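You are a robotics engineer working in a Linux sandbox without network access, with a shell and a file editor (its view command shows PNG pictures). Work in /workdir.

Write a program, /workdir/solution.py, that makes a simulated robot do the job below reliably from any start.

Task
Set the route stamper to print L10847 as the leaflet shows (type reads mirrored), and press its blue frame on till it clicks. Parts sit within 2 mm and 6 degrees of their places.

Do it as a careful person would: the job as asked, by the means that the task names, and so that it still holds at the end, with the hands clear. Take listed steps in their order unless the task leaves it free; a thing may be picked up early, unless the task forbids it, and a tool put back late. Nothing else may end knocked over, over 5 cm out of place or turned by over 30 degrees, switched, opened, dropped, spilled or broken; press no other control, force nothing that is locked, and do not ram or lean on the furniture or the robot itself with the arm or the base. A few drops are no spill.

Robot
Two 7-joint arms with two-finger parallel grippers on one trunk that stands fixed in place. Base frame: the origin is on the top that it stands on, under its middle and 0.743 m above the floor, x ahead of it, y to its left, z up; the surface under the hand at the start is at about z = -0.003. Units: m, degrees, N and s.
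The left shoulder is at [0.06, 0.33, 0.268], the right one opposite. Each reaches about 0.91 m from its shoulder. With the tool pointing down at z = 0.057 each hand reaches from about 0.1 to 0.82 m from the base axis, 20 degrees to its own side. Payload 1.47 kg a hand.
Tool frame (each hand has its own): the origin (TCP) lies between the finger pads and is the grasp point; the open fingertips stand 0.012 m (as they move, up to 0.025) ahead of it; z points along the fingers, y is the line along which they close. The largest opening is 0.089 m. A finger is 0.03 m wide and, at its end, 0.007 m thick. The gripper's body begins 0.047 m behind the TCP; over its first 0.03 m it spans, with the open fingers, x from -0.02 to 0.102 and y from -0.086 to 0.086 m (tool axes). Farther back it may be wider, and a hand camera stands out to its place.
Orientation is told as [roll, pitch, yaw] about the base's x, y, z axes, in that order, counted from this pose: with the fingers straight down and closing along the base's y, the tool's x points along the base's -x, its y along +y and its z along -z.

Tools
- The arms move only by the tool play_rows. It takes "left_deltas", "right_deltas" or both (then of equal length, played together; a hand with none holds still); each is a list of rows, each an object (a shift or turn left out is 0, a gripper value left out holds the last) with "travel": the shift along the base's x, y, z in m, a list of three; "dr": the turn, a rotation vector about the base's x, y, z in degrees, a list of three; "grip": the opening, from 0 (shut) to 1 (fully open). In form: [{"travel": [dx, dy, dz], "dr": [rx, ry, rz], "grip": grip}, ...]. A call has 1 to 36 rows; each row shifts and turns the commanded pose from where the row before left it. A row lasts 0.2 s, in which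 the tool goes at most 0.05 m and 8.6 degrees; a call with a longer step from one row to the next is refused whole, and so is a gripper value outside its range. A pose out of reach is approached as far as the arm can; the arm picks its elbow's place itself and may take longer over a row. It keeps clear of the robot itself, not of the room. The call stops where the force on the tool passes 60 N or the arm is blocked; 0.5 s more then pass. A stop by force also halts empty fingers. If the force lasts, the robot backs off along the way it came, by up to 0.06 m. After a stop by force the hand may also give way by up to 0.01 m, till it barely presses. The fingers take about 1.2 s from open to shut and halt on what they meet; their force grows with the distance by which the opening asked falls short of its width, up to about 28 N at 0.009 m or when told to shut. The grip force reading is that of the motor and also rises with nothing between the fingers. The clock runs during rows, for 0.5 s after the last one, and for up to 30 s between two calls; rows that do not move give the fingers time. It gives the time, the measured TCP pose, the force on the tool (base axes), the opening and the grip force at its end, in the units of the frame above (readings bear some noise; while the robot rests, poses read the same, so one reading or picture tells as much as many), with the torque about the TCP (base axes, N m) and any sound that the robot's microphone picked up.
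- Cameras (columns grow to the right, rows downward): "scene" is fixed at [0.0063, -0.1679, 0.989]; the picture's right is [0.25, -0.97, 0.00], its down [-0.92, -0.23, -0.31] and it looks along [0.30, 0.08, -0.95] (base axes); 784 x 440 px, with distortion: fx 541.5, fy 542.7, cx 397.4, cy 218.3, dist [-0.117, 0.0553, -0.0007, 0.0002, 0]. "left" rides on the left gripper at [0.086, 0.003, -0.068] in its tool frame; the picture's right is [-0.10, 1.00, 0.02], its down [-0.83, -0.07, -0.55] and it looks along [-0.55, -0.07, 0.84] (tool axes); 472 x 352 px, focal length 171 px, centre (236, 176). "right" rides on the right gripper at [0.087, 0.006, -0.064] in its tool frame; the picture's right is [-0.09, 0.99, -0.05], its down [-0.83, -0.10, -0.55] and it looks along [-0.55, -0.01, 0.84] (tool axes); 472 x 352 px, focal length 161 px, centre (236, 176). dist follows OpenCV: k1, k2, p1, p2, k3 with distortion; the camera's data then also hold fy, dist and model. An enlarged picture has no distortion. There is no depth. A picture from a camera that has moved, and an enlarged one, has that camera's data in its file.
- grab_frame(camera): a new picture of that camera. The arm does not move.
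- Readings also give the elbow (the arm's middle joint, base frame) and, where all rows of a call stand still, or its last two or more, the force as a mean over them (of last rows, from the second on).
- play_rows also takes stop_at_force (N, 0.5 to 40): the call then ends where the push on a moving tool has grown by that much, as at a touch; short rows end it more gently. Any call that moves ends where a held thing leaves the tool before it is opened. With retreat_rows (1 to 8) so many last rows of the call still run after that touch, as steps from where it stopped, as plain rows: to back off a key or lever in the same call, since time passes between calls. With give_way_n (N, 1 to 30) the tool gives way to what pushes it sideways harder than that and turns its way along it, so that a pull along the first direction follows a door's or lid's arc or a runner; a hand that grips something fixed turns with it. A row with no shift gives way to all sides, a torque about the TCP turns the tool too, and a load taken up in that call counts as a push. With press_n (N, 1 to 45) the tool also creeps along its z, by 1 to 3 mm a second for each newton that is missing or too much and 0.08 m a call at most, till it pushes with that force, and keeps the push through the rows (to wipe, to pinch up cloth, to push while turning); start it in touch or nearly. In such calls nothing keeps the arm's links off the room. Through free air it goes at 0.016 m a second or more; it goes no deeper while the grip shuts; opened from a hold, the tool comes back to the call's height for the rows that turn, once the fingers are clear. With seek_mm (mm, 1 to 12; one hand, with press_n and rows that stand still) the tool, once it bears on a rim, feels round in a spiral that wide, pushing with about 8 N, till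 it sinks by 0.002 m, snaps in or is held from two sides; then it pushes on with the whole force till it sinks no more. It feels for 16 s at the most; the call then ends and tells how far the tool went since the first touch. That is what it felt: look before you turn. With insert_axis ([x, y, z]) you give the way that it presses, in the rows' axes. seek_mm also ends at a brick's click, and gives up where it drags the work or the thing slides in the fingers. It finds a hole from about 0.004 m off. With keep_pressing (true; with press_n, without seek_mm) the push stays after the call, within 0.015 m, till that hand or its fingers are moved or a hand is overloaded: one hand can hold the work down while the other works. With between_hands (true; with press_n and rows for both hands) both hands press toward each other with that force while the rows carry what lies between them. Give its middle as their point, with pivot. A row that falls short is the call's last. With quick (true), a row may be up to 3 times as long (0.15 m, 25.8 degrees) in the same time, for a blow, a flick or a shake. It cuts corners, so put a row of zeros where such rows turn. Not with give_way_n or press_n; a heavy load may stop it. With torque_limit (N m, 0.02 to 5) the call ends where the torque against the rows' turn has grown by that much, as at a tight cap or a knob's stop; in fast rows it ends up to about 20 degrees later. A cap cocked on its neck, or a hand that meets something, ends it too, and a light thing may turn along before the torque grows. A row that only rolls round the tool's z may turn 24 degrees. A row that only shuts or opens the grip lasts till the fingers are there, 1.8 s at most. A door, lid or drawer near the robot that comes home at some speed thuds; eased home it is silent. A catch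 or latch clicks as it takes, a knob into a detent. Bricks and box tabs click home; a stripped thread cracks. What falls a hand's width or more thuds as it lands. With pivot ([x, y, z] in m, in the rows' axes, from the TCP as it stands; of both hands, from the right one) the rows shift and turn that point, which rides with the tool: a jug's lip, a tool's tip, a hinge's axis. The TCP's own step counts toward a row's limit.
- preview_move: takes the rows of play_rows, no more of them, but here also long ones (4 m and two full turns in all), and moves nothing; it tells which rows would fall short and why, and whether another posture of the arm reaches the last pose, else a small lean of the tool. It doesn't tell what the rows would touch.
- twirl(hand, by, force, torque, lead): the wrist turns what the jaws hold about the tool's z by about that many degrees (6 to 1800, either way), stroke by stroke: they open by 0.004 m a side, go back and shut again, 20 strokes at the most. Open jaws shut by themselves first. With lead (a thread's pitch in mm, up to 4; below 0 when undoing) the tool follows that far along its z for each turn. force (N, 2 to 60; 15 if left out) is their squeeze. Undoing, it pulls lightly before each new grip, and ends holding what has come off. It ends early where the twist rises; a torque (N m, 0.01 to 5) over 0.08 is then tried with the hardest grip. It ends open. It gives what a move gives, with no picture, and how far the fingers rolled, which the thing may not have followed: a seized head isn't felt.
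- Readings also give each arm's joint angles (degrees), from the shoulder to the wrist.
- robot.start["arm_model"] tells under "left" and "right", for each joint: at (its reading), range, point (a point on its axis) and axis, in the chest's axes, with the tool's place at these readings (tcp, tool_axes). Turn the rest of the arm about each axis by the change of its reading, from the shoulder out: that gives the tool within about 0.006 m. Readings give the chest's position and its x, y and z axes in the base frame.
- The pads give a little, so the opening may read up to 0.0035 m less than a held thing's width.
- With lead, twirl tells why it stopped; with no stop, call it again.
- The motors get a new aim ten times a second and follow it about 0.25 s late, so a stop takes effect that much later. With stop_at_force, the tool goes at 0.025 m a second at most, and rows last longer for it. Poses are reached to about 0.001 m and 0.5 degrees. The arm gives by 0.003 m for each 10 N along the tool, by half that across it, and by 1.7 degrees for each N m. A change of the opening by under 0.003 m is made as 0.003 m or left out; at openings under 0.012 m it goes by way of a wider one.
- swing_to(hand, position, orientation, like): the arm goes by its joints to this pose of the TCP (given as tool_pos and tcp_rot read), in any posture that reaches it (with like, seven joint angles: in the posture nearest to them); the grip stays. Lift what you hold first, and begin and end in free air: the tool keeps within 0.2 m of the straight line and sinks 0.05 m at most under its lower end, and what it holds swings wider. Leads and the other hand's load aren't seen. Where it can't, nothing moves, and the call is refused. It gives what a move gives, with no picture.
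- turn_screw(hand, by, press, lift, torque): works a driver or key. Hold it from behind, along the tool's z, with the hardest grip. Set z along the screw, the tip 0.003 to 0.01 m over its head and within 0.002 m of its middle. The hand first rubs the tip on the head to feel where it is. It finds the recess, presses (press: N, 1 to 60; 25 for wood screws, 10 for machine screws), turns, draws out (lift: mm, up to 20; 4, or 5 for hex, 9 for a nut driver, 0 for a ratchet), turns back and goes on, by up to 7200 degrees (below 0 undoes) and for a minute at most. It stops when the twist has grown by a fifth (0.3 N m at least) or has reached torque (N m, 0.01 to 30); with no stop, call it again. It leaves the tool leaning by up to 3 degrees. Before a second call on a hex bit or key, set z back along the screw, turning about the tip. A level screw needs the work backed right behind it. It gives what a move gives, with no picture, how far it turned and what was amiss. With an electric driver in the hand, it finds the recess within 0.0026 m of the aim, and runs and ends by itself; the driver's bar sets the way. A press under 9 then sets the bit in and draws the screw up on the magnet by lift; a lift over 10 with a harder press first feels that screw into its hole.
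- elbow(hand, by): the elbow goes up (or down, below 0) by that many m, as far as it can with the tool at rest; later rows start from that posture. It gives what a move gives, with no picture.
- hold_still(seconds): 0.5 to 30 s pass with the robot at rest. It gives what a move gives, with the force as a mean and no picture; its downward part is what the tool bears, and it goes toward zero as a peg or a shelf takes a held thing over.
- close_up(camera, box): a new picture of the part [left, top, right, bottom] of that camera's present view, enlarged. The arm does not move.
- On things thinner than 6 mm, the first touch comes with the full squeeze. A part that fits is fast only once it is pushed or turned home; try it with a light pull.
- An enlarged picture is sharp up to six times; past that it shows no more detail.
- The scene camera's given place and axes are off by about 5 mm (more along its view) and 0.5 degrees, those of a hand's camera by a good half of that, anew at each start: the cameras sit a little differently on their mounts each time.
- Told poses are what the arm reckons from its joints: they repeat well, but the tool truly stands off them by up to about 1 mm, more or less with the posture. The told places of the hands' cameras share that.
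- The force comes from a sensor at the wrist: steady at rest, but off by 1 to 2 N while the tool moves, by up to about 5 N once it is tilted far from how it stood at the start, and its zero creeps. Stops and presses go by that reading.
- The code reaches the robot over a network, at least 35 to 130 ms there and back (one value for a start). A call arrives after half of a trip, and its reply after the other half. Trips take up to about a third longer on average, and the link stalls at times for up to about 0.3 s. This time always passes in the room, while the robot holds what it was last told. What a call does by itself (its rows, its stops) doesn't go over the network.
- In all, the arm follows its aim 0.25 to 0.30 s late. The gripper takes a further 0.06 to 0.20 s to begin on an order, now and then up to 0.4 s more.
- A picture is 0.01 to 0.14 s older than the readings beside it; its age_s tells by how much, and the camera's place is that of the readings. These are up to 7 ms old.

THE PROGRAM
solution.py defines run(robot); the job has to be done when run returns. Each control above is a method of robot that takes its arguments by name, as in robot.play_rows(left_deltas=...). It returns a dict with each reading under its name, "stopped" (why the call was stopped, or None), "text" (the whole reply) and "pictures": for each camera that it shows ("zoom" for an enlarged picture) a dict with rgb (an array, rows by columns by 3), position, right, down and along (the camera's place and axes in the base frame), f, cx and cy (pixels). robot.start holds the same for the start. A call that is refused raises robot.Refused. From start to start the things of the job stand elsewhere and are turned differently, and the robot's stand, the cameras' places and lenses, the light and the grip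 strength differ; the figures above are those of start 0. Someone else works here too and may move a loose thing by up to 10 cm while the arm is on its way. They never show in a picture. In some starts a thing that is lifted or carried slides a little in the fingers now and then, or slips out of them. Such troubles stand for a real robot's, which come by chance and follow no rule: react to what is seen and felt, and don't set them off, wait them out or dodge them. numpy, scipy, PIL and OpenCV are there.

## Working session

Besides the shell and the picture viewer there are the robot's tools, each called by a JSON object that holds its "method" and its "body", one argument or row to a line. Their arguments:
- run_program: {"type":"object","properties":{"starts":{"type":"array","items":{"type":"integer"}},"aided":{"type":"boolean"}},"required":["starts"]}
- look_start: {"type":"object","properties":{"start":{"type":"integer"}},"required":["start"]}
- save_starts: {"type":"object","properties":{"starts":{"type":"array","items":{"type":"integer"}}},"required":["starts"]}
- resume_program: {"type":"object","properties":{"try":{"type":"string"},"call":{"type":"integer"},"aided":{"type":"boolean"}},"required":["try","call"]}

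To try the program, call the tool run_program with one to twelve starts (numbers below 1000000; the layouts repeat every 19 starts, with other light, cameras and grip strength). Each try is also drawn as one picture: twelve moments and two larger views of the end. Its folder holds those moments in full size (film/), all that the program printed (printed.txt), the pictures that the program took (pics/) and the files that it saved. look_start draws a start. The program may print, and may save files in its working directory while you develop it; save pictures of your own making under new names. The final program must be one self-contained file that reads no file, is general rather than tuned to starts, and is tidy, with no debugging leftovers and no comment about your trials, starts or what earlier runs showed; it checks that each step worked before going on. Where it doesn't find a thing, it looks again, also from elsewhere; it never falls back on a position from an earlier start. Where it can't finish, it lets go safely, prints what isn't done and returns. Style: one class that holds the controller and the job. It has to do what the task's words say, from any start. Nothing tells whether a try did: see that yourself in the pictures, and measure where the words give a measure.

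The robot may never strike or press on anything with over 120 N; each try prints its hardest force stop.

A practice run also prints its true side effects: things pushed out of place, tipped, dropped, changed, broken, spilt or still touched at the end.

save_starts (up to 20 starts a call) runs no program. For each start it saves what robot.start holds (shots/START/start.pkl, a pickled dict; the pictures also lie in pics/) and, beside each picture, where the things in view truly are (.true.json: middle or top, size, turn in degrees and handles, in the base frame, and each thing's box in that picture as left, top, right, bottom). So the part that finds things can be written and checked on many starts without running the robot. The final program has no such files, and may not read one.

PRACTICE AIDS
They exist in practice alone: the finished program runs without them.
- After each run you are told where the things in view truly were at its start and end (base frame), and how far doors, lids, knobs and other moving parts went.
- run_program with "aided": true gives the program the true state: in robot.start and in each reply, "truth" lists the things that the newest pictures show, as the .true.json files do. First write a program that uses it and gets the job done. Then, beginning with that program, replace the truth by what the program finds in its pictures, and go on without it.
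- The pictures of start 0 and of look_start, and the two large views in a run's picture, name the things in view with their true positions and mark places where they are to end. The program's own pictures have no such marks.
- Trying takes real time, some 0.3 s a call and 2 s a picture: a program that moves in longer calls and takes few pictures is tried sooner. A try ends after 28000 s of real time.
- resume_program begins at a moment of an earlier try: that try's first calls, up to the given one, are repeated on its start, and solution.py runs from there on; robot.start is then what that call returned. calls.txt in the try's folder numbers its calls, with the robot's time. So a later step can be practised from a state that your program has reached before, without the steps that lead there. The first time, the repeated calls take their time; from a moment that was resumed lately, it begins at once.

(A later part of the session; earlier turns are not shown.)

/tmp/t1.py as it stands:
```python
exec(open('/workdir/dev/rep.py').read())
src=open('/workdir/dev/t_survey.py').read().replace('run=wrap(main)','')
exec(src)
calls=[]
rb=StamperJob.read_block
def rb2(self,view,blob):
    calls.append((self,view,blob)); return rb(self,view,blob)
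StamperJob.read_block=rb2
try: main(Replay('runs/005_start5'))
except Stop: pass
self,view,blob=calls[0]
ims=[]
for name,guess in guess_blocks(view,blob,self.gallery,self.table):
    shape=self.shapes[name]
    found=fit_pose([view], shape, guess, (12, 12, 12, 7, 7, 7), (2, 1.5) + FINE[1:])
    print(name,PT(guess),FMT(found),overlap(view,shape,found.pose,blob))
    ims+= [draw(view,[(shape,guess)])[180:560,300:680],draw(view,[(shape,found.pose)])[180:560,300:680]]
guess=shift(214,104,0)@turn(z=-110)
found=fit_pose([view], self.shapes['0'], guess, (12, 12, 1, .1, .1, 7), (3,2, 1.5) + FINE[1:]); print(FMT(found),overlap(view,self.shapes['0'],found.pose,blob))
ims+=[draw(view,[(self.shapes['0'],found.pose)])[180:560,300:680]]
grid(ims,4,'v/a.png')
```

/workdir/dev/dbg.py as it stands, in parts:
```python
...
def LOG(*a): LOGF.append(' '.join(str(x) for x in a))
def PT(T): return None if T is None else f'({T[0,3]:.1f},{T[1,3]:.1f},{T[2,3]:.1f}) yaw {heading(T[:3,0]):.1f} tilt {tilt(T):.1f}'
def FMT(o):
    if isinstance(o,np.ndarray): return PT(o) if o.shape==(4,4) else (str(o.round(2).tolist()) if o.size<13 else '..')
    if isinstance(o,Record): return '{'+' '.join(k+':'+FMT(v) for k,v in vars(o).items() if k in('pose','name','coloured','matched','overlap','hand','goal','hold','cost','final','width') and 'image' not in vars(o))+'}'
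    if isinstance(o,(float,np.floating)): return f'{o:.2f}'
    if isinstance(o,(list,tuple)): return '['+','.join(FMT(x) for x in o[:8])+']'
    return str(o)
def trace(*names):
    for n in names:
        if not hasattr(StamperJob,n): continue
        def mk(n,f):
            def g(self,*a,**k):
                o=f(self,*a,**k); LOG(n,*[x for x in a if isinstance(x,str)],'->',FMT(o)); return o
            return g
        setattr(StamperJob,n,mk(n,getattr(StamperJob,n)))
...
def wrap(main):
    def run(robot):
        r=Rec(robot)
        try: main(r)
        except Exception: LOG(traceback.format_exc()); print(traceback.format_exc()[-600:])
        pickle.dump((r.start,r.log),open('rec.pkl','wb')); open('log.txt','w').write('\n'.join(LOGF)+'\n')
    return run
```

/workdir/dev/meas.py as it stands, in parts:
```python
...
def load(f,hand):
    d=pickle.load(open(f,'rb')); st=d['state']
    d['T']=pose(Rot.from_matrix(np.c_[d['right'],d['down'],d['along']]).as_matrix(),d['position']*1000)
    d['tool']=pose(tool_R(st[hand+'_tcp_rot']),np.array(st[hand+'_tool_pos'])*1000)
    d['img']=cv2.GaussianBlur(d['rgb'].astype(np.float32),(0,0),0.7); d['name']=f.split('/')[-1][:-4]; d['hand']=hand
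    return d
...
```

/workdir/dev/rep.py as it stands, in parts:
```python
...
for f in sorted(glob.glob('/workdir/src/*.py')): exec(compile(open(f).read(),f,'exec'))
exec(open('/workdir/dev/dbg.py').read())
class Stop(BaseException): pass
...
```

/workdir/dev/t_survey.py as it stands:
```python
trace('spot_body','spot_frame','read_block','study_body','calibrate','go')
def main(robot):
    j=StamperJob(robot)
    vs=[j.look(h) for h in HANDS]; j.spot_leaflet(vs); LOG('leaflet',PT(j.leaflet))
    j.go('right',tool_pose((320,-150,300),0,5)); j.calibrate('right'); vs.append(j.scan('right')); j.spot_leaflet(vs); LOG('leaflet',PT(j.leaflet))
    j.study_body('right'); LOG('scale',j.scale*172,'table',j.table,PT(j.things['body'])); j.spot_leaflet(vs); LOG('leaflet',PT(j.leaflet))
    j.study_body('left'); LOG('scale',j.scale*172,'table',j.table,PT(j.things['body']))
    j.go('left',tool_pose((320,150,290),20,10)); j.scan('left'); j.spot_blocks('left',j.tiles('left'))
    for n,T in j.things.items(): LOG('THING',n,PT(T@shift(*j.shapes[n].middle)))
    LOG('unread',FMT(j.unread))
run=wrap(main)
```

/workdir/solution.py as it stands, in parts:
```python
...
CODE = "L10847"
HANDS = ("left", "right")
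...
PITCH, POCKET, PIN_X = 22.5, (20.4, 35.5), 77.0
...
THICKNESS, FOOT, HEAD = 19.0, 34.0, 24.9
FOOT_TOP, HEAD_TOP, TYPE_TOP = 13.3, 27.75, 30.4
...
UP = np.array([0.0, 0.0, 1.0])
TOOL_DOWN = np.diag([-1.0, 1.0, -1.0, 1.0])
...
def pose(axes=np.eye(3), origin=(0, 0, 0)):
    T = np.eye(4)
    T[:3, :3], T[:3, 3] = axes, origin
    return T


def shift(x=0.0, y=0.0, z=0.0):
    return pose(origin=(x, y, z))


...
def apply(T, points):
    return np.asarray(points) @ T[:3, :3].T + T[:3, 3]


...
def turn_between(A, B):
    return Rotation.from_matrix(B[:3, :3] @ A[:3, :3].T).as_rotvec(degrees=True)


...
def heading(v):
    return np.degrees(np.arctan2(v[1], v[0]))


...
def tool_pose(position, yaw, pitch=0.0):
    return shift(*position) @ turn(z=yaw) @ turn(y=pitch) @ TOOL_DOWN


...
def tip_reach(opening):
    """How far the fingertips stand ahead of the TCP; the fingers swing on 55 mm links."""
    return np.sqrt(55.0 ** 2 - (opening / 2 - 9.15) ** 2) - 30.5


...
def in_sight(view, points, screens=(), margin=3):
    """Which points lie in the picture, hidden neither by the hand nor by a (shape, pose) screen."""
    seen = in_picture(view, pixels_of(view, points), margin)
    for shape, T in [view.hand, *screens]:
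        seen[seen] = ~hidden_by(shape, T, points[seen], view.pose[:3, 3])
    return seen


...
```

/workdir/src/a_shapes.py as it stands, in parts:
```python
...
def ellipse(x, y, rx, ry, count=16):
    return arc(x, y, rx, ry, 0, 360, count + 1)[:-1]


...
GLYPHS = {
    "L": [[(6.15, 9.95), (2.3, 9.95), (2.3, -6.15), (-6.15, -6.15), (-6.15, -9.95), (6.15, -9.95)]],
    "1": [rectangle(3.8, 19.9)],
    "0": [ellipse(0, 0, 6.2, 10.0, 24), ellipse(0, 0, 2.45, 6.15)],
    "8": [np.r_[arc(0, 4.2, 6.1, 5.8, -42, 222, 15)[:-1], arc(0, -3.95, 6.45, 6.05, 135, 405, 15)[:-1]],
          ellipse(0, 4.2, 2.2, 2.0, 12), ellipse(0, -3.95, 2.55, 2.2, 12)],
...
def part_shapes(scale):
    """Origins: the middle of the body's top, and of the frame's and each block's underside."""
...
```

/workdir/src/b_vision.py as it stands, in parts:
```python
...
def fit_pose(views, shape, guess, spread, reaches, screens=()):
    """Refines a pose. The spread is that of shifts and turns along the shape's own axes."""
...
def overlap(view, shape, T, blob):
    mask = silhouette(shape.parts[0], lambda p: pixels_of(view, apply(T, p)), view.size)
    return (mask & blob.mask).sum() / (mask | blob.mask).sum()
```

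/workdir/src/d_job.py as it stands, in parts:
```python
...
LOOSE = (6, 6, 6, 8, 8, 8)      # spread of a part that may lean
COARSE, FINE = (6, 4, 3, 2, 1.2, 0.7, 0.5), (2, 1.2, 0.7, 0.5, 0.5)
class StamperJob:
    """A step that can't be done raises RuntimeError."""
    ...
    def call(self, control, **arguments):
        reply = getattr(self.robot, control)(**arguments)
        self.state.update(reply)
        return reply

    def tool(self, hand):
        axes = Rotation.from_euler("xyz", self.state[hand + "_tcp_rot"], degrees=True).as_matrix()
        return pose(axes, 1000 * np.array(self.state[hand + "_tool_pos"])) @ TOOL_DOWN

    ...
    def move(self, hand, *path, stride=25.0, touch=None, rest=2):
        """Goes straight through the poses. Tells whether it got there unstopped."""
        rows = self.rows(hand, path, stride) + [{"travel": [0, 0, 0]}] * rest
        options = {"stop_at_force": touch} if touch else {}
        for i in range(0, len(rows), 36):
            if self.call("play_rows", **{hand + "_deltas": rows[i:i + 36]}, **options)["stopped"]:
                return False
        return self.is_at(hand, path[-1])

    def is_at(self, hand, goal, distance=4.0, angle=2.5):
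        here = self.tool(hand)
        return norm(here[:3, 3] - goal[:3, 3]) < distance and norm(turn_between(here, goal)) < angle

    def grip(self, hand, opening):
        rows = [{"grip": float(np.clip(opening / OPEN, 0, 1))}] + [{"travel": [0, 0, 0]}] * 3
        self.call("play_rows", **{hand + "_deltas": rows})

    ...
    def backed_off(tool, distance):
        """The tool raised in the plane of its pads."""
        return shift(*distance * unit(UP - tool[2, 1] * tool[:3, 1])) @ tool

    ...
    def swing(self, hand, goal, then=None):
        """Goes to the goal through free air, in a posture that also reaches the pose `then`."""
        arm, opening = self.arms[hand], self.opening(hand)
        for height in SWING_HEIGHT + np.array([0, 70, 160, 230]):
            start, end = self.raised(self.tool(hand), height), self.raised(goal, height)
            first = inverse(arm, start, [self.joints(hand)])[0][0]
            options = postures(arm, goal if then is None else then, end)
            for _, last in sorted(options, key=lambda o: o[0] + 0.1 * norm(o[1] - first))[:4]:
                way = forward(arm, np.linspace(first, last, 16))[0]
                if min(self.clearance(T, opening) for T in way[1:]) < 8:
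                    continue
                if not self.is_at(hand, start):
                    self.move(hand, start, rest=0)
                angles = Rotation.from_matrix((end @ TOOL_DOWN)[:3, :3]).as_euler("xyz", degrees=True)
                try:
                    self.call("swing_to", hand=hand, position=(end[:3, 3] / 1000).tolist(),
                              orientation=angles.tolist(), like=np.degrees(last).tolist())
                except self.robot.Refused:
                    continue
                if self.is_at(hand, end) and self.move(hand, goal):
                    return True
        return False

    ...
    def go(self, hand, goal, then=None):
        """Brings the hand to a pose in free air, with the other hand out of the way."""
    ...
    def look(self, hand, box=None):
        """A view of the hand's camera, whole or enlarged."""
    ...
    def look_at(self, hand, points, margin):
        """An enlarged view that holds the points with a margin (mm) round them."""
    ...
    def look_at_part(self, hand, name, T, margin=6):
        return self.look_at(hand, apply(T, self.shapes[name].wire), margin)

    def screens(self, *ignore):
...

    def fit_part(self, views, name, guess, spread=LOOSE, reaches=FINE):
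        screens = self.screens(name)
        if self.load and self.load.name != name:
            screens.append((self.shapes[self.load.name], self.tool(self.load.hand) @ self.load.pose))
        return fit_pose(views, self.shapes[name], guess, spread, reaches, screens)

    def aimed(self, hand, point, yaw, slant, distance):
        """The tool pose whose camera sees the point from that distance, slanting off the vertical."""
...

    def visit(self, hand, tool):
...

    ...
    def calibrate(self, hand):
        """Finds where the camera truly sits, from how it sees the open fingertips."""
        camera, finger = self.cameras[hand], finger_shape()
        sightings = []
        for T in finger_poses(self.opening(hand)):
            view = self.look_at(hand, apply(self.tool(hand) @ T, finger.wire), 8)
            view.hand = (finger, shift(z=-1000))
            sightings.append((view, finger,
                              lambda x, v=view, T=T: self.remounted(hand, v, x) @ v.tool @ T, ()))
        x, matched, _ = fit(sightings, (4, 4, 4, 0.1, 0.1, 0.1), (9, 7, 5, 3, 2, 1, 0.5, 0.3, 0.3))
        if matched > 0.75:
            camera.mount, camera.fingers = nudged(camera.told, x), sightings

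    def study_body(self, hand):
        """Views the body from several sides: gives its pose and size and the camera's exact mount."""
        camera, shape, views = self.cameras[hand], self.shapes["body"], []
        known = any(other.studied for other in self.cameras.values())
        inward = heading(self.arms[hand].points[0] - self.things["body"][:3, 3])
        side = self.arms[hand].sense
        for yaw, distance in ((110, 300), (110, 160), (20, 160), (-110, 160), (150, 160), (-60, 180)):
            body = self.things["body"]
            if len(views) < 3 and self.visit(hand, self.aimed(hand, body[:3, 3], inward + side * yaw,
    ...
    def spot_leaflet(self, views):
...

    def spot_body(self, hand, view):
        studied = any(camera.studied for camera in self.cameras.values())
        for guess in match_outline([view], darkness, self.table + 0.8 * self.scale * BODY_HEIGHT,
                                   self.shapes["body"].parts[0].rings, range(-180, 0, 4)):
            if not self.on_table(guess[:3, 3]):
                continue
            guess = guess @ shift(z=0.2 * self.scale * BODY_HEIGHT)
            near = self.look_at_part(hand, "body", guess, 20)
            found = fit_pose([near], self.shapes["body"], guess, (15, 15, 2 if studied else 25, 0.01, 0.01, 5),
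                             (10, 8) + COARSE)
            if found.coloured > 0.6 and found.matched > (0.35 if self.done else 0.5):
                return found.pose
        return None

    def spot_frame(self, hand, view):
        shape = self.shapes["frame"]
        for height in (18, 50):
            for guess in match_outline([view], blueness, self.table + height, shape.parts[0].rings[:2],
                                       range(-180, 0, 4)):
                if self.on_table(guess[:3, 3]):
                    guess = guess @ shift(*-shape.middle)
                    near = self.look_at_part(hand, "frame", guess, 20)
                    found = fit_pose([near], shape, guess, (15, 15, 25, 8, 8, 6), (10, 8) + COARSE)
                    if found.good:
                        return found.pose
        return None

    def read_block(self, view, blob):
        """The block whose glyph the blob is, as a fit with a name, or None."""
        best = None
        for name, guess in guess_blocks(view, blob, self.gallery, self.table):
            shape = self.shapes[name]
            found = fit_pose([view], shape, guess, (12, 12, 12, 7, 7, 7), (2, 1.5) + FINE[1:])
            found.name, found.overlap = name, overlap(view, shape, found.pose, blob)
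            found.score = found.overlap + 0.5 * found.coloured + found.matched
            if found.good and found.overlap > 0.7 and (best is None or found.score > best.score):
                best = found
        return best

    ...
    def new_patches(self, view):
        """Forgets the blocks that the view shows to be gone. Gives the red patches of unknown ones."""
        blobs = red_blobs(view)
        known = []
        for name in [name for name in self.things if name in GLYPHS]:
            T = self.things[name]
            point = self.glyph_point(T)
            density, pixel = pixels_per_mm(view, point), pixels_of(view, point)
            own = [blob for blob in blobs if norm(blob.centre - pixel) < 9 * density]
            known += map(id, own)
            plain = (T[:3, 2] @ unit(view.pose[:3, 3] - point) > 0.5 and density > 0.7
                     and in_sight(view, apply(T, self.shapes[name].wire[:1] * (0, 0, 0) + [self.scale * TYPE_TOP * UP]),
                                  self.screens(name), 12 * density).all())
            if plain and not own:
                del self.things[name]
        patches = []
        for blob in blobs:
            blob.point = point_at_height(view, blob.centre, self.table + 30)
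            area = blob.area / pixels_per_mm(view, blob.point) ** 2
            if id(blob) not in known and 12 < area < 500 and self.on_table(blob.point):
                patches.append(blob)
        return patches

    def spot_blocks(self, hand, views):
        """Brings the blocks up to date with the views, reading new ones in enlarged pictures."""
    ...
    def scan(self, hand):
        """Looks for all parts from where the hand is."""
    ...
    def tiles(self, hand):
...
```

View /workdir/v/a.png

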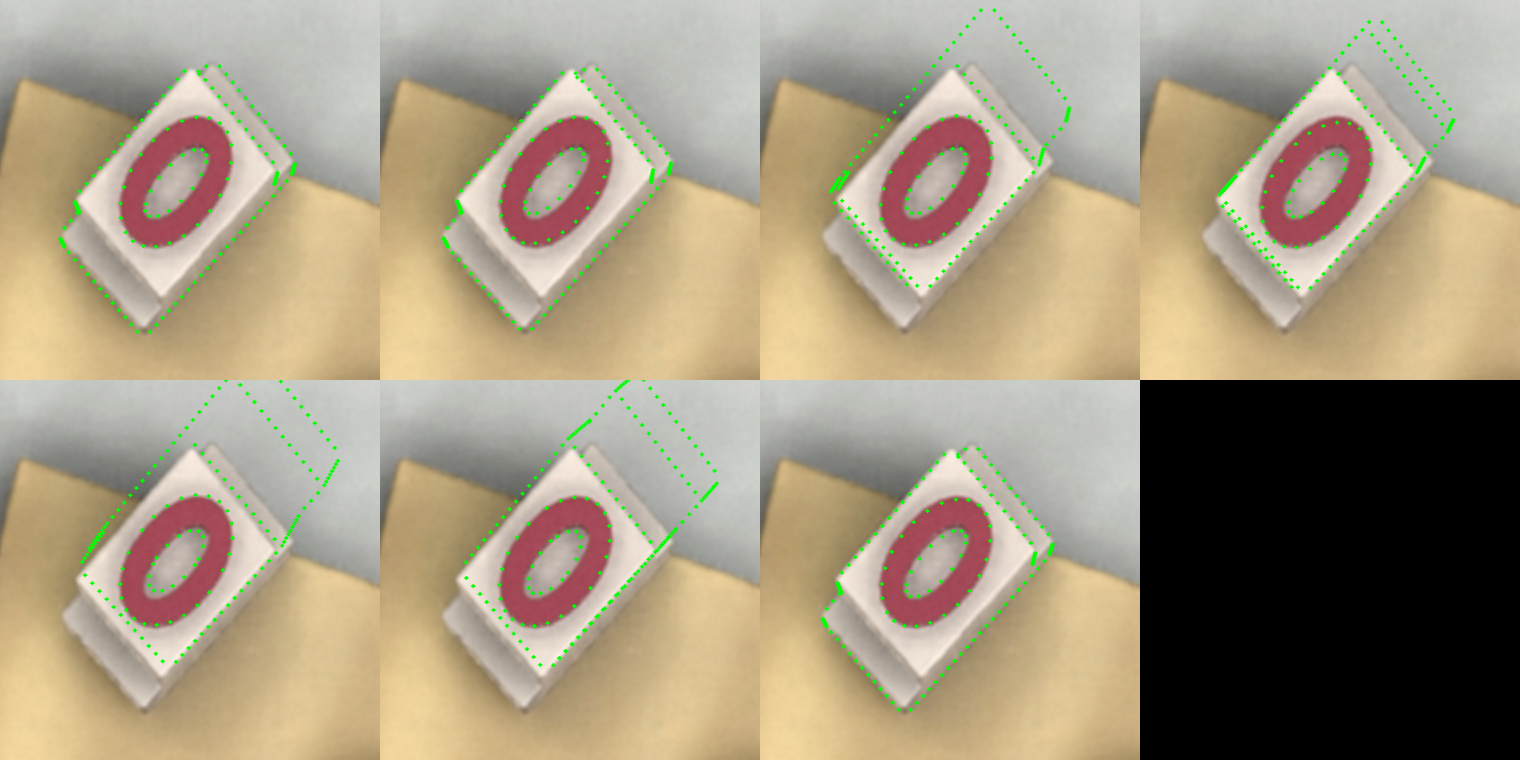

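```bash
cd /workdir && cat >> /tmp/t1.py <<'EOF'
for rx in (6.5,6.65,6.8,6.95):
  for ri in (2.7,2.85,3.0,3.15):
    GLYPHS['0']=[ellipse(0, 0, rx, 10.0, 24), ellipse(0, 0, ri, 6.2)]
    sh=part_shapes(self.scale)['0']
    found=fit_pose([view], sh, guess, (12, 12, 5, .1, .1, 7), (3,2, 1.5) + FINE[1:]); print(rx,ri,FMT(found),round(overlap(view,sh,found.pose,blob),3))
EOF
python3 /tmp/t1.py | tail -16
```

```text
6.5 2.7 {pose:(214.7,103.9,-2.8) yaw -109.5 tilt 0.0 coloured:0.84 matched:0.77} 0.935
6.5 2.85 {pose:(214.6,103.9,-3.0) yaw -109.5 tilt 0.0 coloured:0.85 matched:0.77} 0.94
6.5 3.0 {pose:(214.6,103.9,-3.1) yaw -109.5 tilt 0.0 coloured:0.76 matched:0.75} 0.94
6.5 3.15 {pose:(214.6,103.9,-3.2) yaw -109.5 tilt 0.0 coloured:0.67 matched:0.72} 0.931
6.65 2.7 {pose:(214.6,103.8,-3.1) yaw -109.5 tilt 0.0 coloured:0.92 matched:0.80} 0.912
6.65 2.85 {pose:(214.6,103.8,-3.3) yaw -109.5 tilt 0.1 coloured:0.94 matched:0.80} 0.927
6.65 3.0 {pose:(214.6,103.8,-3.3) yaw -109.5 tilt 0.1 coloured:0.85 matched:0.79} 0.927
6.65 3.15 {pose:(214.6,103.8,-3.5) yaw -109.5 tilt 0.1 coloured:0.77 matched:0.76} 0.914
6.8 2.7 {pose:(214.6,103.8,-3.4) yaw -109.5 tilt 0.0 coloured:0.86 matched:0.78} 0.903
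6.8 2.85 {pose:(214.6,103.8,-3.6) yaw -109.5 tilt 0.1 coloured:0.89 matched:0.79} 0.913
6.8 3.0 {pose:(214.6,103.8,-3.7) yaw -109.5 tilt 0.1 coloured:0.81 matched:0.77} 0.91
6.8 3.15 {pose:(214.6,103.8,-3.7) yaw -109.5 tilt 0.1 coloured:0.72 matched:0.75} 0.9
6.95 2.7 {pose:(214.6,103.8,-3.5) yaw -109.5 tilt 0.0 coloured:0.77 matched:0.77} 0.878
6.95 2.85 {pose:(214.6,103.8,-3.8) yaw -109.5 tilt 0.1 coloured:0.80 matched:0.77} 0.884
6.95 3.0 {pose:(214.5,103.8,-3.9) yaw -109.5 tilt 0.1 coloured:0.72 matched:0.74} 0.882
6.95 3.15 {pose:(214.5,103.8,-3.8) yaw -109.5 tilt 0.1 coloured:0.63 matched:0.73} 0.871
```

```bash
cd /workdir && sed -i 's/"0": \[ellipse(0, 0, 6.2, 10.0, 24), ellipse(0, 0, 2.45, 6.15)\]/"0": [ellipse(0, 0, 6.6, 10.0, 24), ellipse(0, 0, 2.8, 6.2)]/' src/a_shapes.py && python3 - <<'EOF'
import json,pickle,numpy as np
for s in range(19):
    t={x['name']:x for c in ('scene','left','right') for x in json.load(open(f'shots/{s}/pics/000_{c}.true.json'))['things']}
    b=t['route stamper body'];f=t.get('blue locking frame');l=t.get('route stamper leaflet');r=t.get('frame rest')
    print(s,'body',b['centre'][:2],b['yaw'],'frame',f['centre'],f['yaw'],f['tilt'],'rest',r['centre'],r['yaw'],'leaf',l and (l['centre'][:2],l['yaw']))
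st=pickle.load(open('shots/0/start.pkl','rb'))
m=st['arm_model']['left']; print(np.array(m['point']),m['tcp'],m['range'])
EOF
```

```text
0 body [0.331, -0.159] -179.0 frame [0.251, -0.406, 0.015] 19.0 6 rest [0.247, -0.396, 0.005] -92.0 leaf ([0.58, -0.166], -94.0)
1 body [0.218, -0.18] 2.0 frame [0.236, -0.411, 0.017] 163.0 7 rest [0.22, -0.422, 0.007] -90.0 leaf ([0.512, -0.172], -91.0)
2 body [0.229, -0.151] -92.0 frame [0.203, -0.382, 0.012] -101.0 0 rest [0.203, -0.382, 0.0] -101.0 leaf ([0.498, -0.146], -96.0)
3 body [0.325, -0.055] -95.0 frame [0.324, -0.272, 0.018] -88.0 0 rest [0.324, -0.272, 0.005] -88.0 leaf ([0.566, 0.02], -81.0)
4 body [0.363, -0.074] -125.0 frame [0.334, -0.327, 0.011] 83.0 0 rest [0.343, -0.308, -0.001] -74.0 leaf ([0.589, -0.039], -80.0)
5 body [0.288, -0.064] -80.0 frame [0.338, -0.284, 0.011] -112.0 0 rest [0.344, -0.268, -0.001] -99.0 leaf ([0.592, -0.051], -82.0)
6 body [0.285, -0.046] 82.0 frame [0.371, -0.258, 0.014] 66.0 6 rest [0.389, -0.257, 0.006] -46.0 leaf ([0.445, 0.195], -62.0)
7 body [0.249, -0.206] 171.0 frame [0.21, -0.401, 0.018] 83.0 0 rest [0.195, -0.423, 0.006] -96.0 leaf ([0.516, -0.252], -105.0)
8 body [0.314, 0.039] -68.0 frame [0.216, -0.169, 0.013] -118.0 0 rest [0.216, -0.169, 0.0] -118.0 leaf ([0.573, 0.094], -101.0)
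9 body [0.289, -0.097] -89.0 frame [0.366, -0.32, 0.019] -62.0 0 rest [0.354, -0.326, 0.007] -96.0 leaf ([0.558, -0.014], -78.0)
10 body [0.305, -0.079] 93.0 frame [0.357, -0.36, 0.018] -83.0 0 rest [0.357, -0.36, 0.004] -83.0 leaf ([0.615, -0.027], -76.0)
11 body [0.356, -0.125] 42.0 frame [0.337, -0.354, 0.021] -99.0 0 rest [0.337, -0.354, 0.008] -99.0 leaf ([0.589, -0.049], -89.0)
12 body [0.286, -0.088] 2.0 frame [0.245, -0.386, 0.019] -108.0 0 rest [0.245, -0.386, 0.006] -108.0 leaf ([0.557, -0.136], -97.0)
13 body [0.262, 0.014] -123.0 frame [0.202, -0.192, 0.007] -61.0 6 rest [0.228, -0.198, -0.001] -117.0 leaf ([0.569, 0.096], -97.0)Traceback (most recent call last):
  File "<stdin>", line 5, in <module>
TypeError: 'NoneType' object is not subscriptable
```

```bash
cd /workdir && python3 - <<'EOF'
import re
s=open('src/d_job.py').read()
s=s.replace("""                     and in_sight(view, apply(T, self.shapes[name].wire[:1] * (0, 0, 0) + [self.scale * TYPE_TOP * UP]),
                                  self.screens(name), 12 * density).all())""","""                     and in_sight(view, point[None], self.screens(name), 12 * density).all())""")
s=s.replace("if matched > 0.75:","if matched > 0.62:")
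s=s.replace("if self.is_at(hand, end) and self.move(hand, goal):","if self.is_at(hand, goal) or self.is_at(hand, end) and self.move(hand, goal):")
open('src/d_job.py','w').write(s)
s=open('dev/dbg.py').read()
s=s.replace("        pickle.dump((r.start,r.log)","""        for l in r.log:
            if isinstance(l[2],dict):
                for p in (l[2].get('pictures') or {}).values(): p['rgb']=cv2.imencode('.png',np.array(p['rgb']))[1]
        pickle.dump((r.start,r.log)""")
open('dev/dbg.py','w').write(s)
EOF
cat > dev/t_first.py <<'EOF'
trace('spot_body','spot_frame','read_block','study_body','go','fit_part')
def main(robot):
    j=StamperJob(robot); h='left'
    vs=[j.look(h) for h in HANDS]; j.spot_leaflet(vs)
    j.go('left',tool_pose((320,50,290),20,10)); j.calibrate(h); vs.append(j.scan('left')); j.spot_leaflet(vs)
    j.study_body('left'); LOG('scale',j.scale*172,'table',j.table,PT(j.things['body']))
    B=j.things['body']; s=j.scale
    for yaw in (90,-90):
        t=j.aimed(h,B[:3,3]-15*UP,heading(B[:3,0])+yaw,50,150)
        if j.visit(h,t): j.look_at_part(h,'body',B)
    j.go('left',tool_pose((320,150,290),20,10)); j.spot_blocks('left',j.tiles('left'))
    for n,T in j.things.items(): LOG('THING',n,PT(T@shift(*j.shapes[n].middle)))
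    for name in 'L1':
        w=HEAD*s
        hold=shift(-5,0,FOOT_TOP*s+3+tip_reach(w))@TOOL_DOWN
        j.grip(h,w+12)
        for up in (45,0):
            g=j.backed_off(j.things[name]@hold,up)
            if up: j.go(h,g)
            else: j.move(h,g,touch=6)
            T=j.things[name]; f=j.fit_part([j.look_at_part(h,name,T,8)],name,T,LOOSE,COARSE); j.things[name]=f.pose
        j.grip(h,w-10)
        j.load=Record(hand=h,name=name,pose=inv(j.tool(h))@j.things.pop(name))
        j.move(h,shift(z=60)@j.tool(h))
        seat=B@shift(s*PITCH*(2.5-CODE.index(name)),0,-s*FOOT_TOP)
        def measure():
            T=j.tool(h)@j.load.pose; f=j.fit_part([j.look_at_part(h,name,T,6)],name,T,(3,3,3,3,8,3),COARSE[2:]); j.load.pose=inv(j.tool(h))@f.pose
            LOG('   hold',PT(TOOL_DOWN@j.load.pose),FMT(turn_between(np.eye(4),TOOL_DOWN@j.load.pose)))
        measure()
        j.go(h,seat@shift(z=45)@inv(j.load.pose))
        for z in (25,17,17,17,16):
            measure()
            b=j.things['body']
            f=j.fit_part([j.look_at_part(h,'body',b),j.look_at(h,apply(seat,(0,0,13)),32)],'body',b,(5,5,1,.3,.3,3),COARSE[2:]); j.things['body']=f.pose
            seat=f.pose@shift(s*PITCH*(2.5-CODE.index(name)),0,-s*FOOT_TOP)
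            E=inv(seat)@j.tool(h)@j.load.pose; LOG('   err',FMT(E[:3,3]),FMT(turn_between(np.eye(4),E)))
            j.move(h,seat@shift(z=z)@inv(j.load.pose))
        j.move(h,seat@shift(z=0.3)@inv(j.load.pose),stride=2,touch=4)
        E=inv(seat)@j.tool(h)@j.load.pose; LOG('   err',FMT(E[:3,3]),FMT(turn_between(np.eye(4),E)))
        measure()
        j.grip(h,w+8); j.load=None
        j.move(h,shift(z=30)@j.tool(h))
        f=j.fit_part([j.look_at_part(h,name,seat,6)],name,seat,(3,3,3,3,3,3),COARSE[2:]); j.things[name]=f.pose
        E=inv(seat)@f.pose; LOG('   SEATED',FMT(E[:3,3]),FMT(turn_between(np.eye(4),E)))
    for d in [(0,0,0),(.3,0,0),(.3,0,0),(.3,0,0),(-.3,0,0),(-.3,0,0),(0,.3,0),(0,.3,0),(0,.3,0),(0,-.3,0),(0,-.3,0),(0,0,-3),(0,0,-3),(0,0,3),(0,0,0)]:
        LOG('delta',d); j.call('play_rows',left_deltas=[{'travel':[x/1000 for x in d]}]+[{'travel':[0,0,0]}]*2)
run=wrap(main)
EOF
cat src/[a-d]_*.py dev/dbg.py dev/t_first.py > solution.py
```

```text
(no output)
```

{"method": "run_program", "body": {
  "starts": [3],
  "aided": true
}}

```text
start 3: the program ran to its end; ended at 346 s after 212 calls; force stops 0; side effects: the hand isn't clear of stamp block; picture: runs/006_start3/film.png
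truly, at the start (base frame, m): route stamper body middle [0.325, -0.055, 0.019], turned -95.0 degrees; figure four type block middle [0.215, 0.224, 0.02], turned 148.0 degrees; figure zero type block middle [0.226, 0.084, 0.02], turned 16.0 degrees; figure seven type block middle [0.299, 0.241, 0.02], turned 83.0 degrees; figure one type block middle [0.317, 0.174, 0.02], turned 90.0 degrees; letter l type block middle [0.4, 0.251, 0.02], turned 52.0 degrees; figure eight type block middle [0.414, 0.117, 0.02], turned -64.0 degrees; blue locking frame middle [0.324, -0.272, 0.018], turned -88.0 degrees; figure three type block middle [0.384, 0.187, 0.02], turned -81.0 degrees; type board middle [0.308, 0.176, 0.001], turned -81.0 degrees; route stamper leaflet middle [0.566, 0.02, 0.129], turned -81.0 degrees; figure six type block middle [0.317, 0.123, 0.02], turned -84.0 degrees; letter h type block middle [0.233, 0.164, 0.02], turned -81.0 degrees; frame rest middle [0.324, -0.272, 0.005], turned -88.0 degrees
truly, at the end (base frame, m): route stamper body middle [0.321, -0.053, 0.019], turned -98.0 degrees; figure four type block middle [0.272, 0.209, 0.02], turned 147.0 degrees; figure zero type block middle [0.281, 0.067, 0.02], turned 15.0 degrees; figure seven type block middle [0.355, 0.223, 0.02], turned 82.0 degrees; figure one type block middle [0.373, 0.156, 0.02], turned 88.0 degrees; letter l type block middle [0.314, -0.108, 0.035], turned -98.0 degrees; figure eight type block middle [0.466, 0.093, 0.02], turned -65.0 degrees; blue locking frame middle [0.327, -0.273, 0.018], turned -89.0 degrees; frame rest middle [0.327, -0.273, 0.005], turned -89.0 degrees; figure six type block middle [0.371, 0.104, 0.02], turned -85.0 degrees; letter h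 type block middle [0.29, 0.147, 0.02], turned -83.0 degrees; type board middle [0.366, 0.156, 0.001], turned -82.0 degrees; figure three type block middle [0.427, 0.155, 0.02], turned -82.0 degrees; route stamper leaflet middle [0.659, 0.037, 0.129], turned -100.0 degrees; small orange t-shirt middle [0.644, -0.408, 0.026], its own corners (two of the hem, then the upper outer ends) [[0.648, -0.484, -0.002], [0.618, -0.437, -0.002], [0.661, -0.358, -0.002], [0.727, -0.423, -0.002]], the middle of its top edge [0.607, -0.341, 0.003], 21% lying open
```

```bash
cd /workdir && cut -c1-200 runs/006_start3/log.txt | head -60
```

```text
  [5] swing_to right 4.0 [0.3303, -0.3998, 0.3295] [-0.2, -0.1, -89.8] [-15, -39, 0, 134, 0, 85, -105] F [0.3, 0.0, -0.4] w 0.0888  
  [6] swing_to left 6.0 [0.3196, 0.0499, 0.2895] [0.1, 9.9, 19.9] [42, -15, 0, 122, 9, 78, -120] F [0.7, 0.2, 0.3] w 0.0888  
go left -> True
    fit [[2.21, -0.32, 2.1, -0.15, -0.04, -0.22],0.87,0.87]
spot_body left -> (326.6,-57.0,26.5) yaw -95.3 tilt 0.0
spot_frame left -> (330.6,-289.3,-6.7) yaw -88.0 tilt 19.7
  [12] swing_to left 8.9 [0.3294, -0.0526, 0.2453] [0.4, 0.3, 14.7] [46, -1, 9, 115, 0, 66, -111] F [0.1, 0.0, 0.4] w 0.0888  
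go left -> True
  [14] swing_to left 10.4 [0.3714, -0.0418, 0.1497] [0.0, 0.2, 14.6] [43, 8, 7, 120, -1, 51, -115] F [0.2, -0.1, 0.4] w 0.0888  
  [15] play_rows left 11.9 [0.37, -0.0422, 0.1125] [0.1, -0.2, 14.6] [49, 12, 2, 123, -1, 45, -115] F [0.2, 0.2, 0.1] w 0.0888  
go left -> True
  [17] play_rows left 13.1 [0.3701, -0.0419, 0.1502] [0.0, -0.2, 14.6] [48, 8, 2, 121, -1, 51, -115] F [0.2, 0.3, -0.1] w 0.0888  
  [18] swing_to left 15.8 [0.3118, -0.0122, 0.1497] [-0.2, -0.1, 104.6] [50, -3, 3, 134, 0, 49, -22] F [0.3, 0.0, 0.1] w 0.0888  
  [19] play_rows left 17.3 [0.3107, -0.0126, 0.1126] [0.2, 0.2, 104.5] [50, 2, 4, 136, 0, 42, -22] F [0.1, 0.2, 0.3] w 0.0888  
go left -> True
    fit [[0.0, -0.02, 0.0, 0.02, 0.05, 0.01, -2.06, 1.32, 8.07, -0.01, -2.58],0.73,0.73]
    fit [[-0.13, -0.94, -0.38, -0.04, 0.07, -0.41, 0.28, 0.09, -0.19, 0.41, 0.14],0.80,0.80]
study_body left -> True
scale 167.78440610137056 table -2.4310183337912292 (324.8,-55.6,34.3) yaw -94.9 tilt 0.0
  [21] play_rows left 19.3 [0.3113, -0.0132, 0.1478] [0.2, 0.2, 104.5] [50, -2, 4, 134, 1, 48, -22] F [0.4, 0.1, -0.2] w 0.0888  
  [22] swing_to left 21.4 [0.3271, -0.0514, 0.1479] [-0.2, -30.1, -5.0] [52, -2, 10, 139, -47, 35, -86] F [-1.0, 0.2, -0.5] w 0.0888  
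  [23] play_rows left 22.9 [0.3265, -0.0512, 0.1052] [0.1, -30.0, -4.9] [52, 4, 9, 139, -56, 31, -76] F [-1.3, 0.1, -0.6] w 0.0888  
go left -> True
  [25] play_rows left 24.1 [0.3263, -0.0507, 0.1473] [0.1, -29.9, -4.9] [52, -2, 10, 139, -46, 35, -86] F [-1.4, -0.4, -0.7] w 0.0888  
  [26] swing_to left 27.3 [0.3227, -0.0596, 0.1478] [0.0, -30.0, 175.3] [46, 22, 0, 102, 20, 80, 34] F [1.5, 0.4, 0.9] w 0.0888  
  [27] play_rows left 28.8 [0.3224, -0.0598, 0.1053] [0.0, -30.0, 175.1] [46, 26, 1, 104, 20, 74, 32] F [1.3, -0.2, 1.0] w 0.0888  
go left -> True
  [29] play_rows left 30.0 [0.3226, -0.0602, 0.1478] [0.0, -29.9, 175.1] [46, 22, 1, 102, 19, 80, 34] F [1.5, 0.2, 0.6] w 0.0888  
  [30] swing_to left 34.3 [0.3194, 0.1504, 0.2898] [-0.1, 9.9, 19.7] [7, -28, 18, 131, 15, 84, -141] F [0.6, 0.0, 0.3] w 0.0888  
go left -> True
read_block -> {pose:(226.5,83.3,4.4) yaw -163.5 tilt 0.5 coloured:0.94 matched:0.83 name:0 overlap:0.90}
read_block -> {pose:(317.1,122.7,5.9) yaw -84.2 tilt 0.4 coloured:0.94 matched:0.89 name:6 overlap:0.86}
read_block -> {pose:(317.4,173.9,5.5) yaw -90.1 tilt 0.3 coloured:0.96 matched:0.77 name:1 overlap:0.83}
read_block -> {pose:(414.4,116.9,6.3) yaw -63.9 tilt 0.5 coloured:0.92 matched:0.81 name:8 overlap:0.86}
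read_block -> {pose:(384.0,187.3,6.7) yaw -80.8 tilt 0.3 coloured:0.82 matched:0.85 name:3 overlap:0.78}
read_block -> {pose:(402.7,253.5,1.4) yaw 52.7 tilt 2.1 coloured:0.89 matched:0.71 name:L overlap:0.77}
read_block -> None
read_block -> None
read_block -> None
read_block -> None
read_block -> None
read_block -> None
read_block -> None
read_block -> {pose:(607.8,-29.9,-63.3) yaw 68.2 tilt 13.0 coloured:0.93 matched:0.51 name:1 overlap:0.72}
read_block -> None
read_block -> None
read_block -> {pose:(583.9,47.3,14.7) yaw -151.2 tilt 99.3 coloured:0.86 matched:0.70 name:1 overlap:0.74}
read_block -> {pose:(233.0,163.5,5.6) yaw 99.0 tilt 0.1 coloured:0.83 matched:0.81 name:H overlap:0.82}
read_block -> {pose:(215.2,223.3,5.8) yaw 148.1 tilt 0.1 coloured:0.90 matched:0.73 name:4 overlap:0.86}
read_block -> {pose:(299.8,241.4,2.2) yaw 82.8 tilt 1.6 coloured:0.98 matched:0.78 name:7 overlap:0.82}
THING body (324.8,-55.6,16.0) yaw -94.9 tilt 0.0
THING frame (329.1,-289.3,-2.7) yaw -88.0 tilt 19.7
THING 0 (226.4,83.4,19.3) yaw -163.5 tilt 0.5
THING 6 (317.0,122.7,20.7) yaw -84.2 tilt 0.4
THING 1 (576.1,59.7,12.3) yaw -151.2 tilt 99.3
THING 8 (414.3,117.0,21.1) yaw -63.9 tilt 0.5
THING 3 (383.9,187.4,21.5) yaw -80.8 tilt 0.3
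THING L (402.2,253.3,16.2) yaw 52.7 tilt 2.1
THING H (233.0,163.5,20.4) yaw 99.0 tilt 0.1
THING 4 (215.2,223.3,20.6) yaw 148.1 tilt 0.1
```

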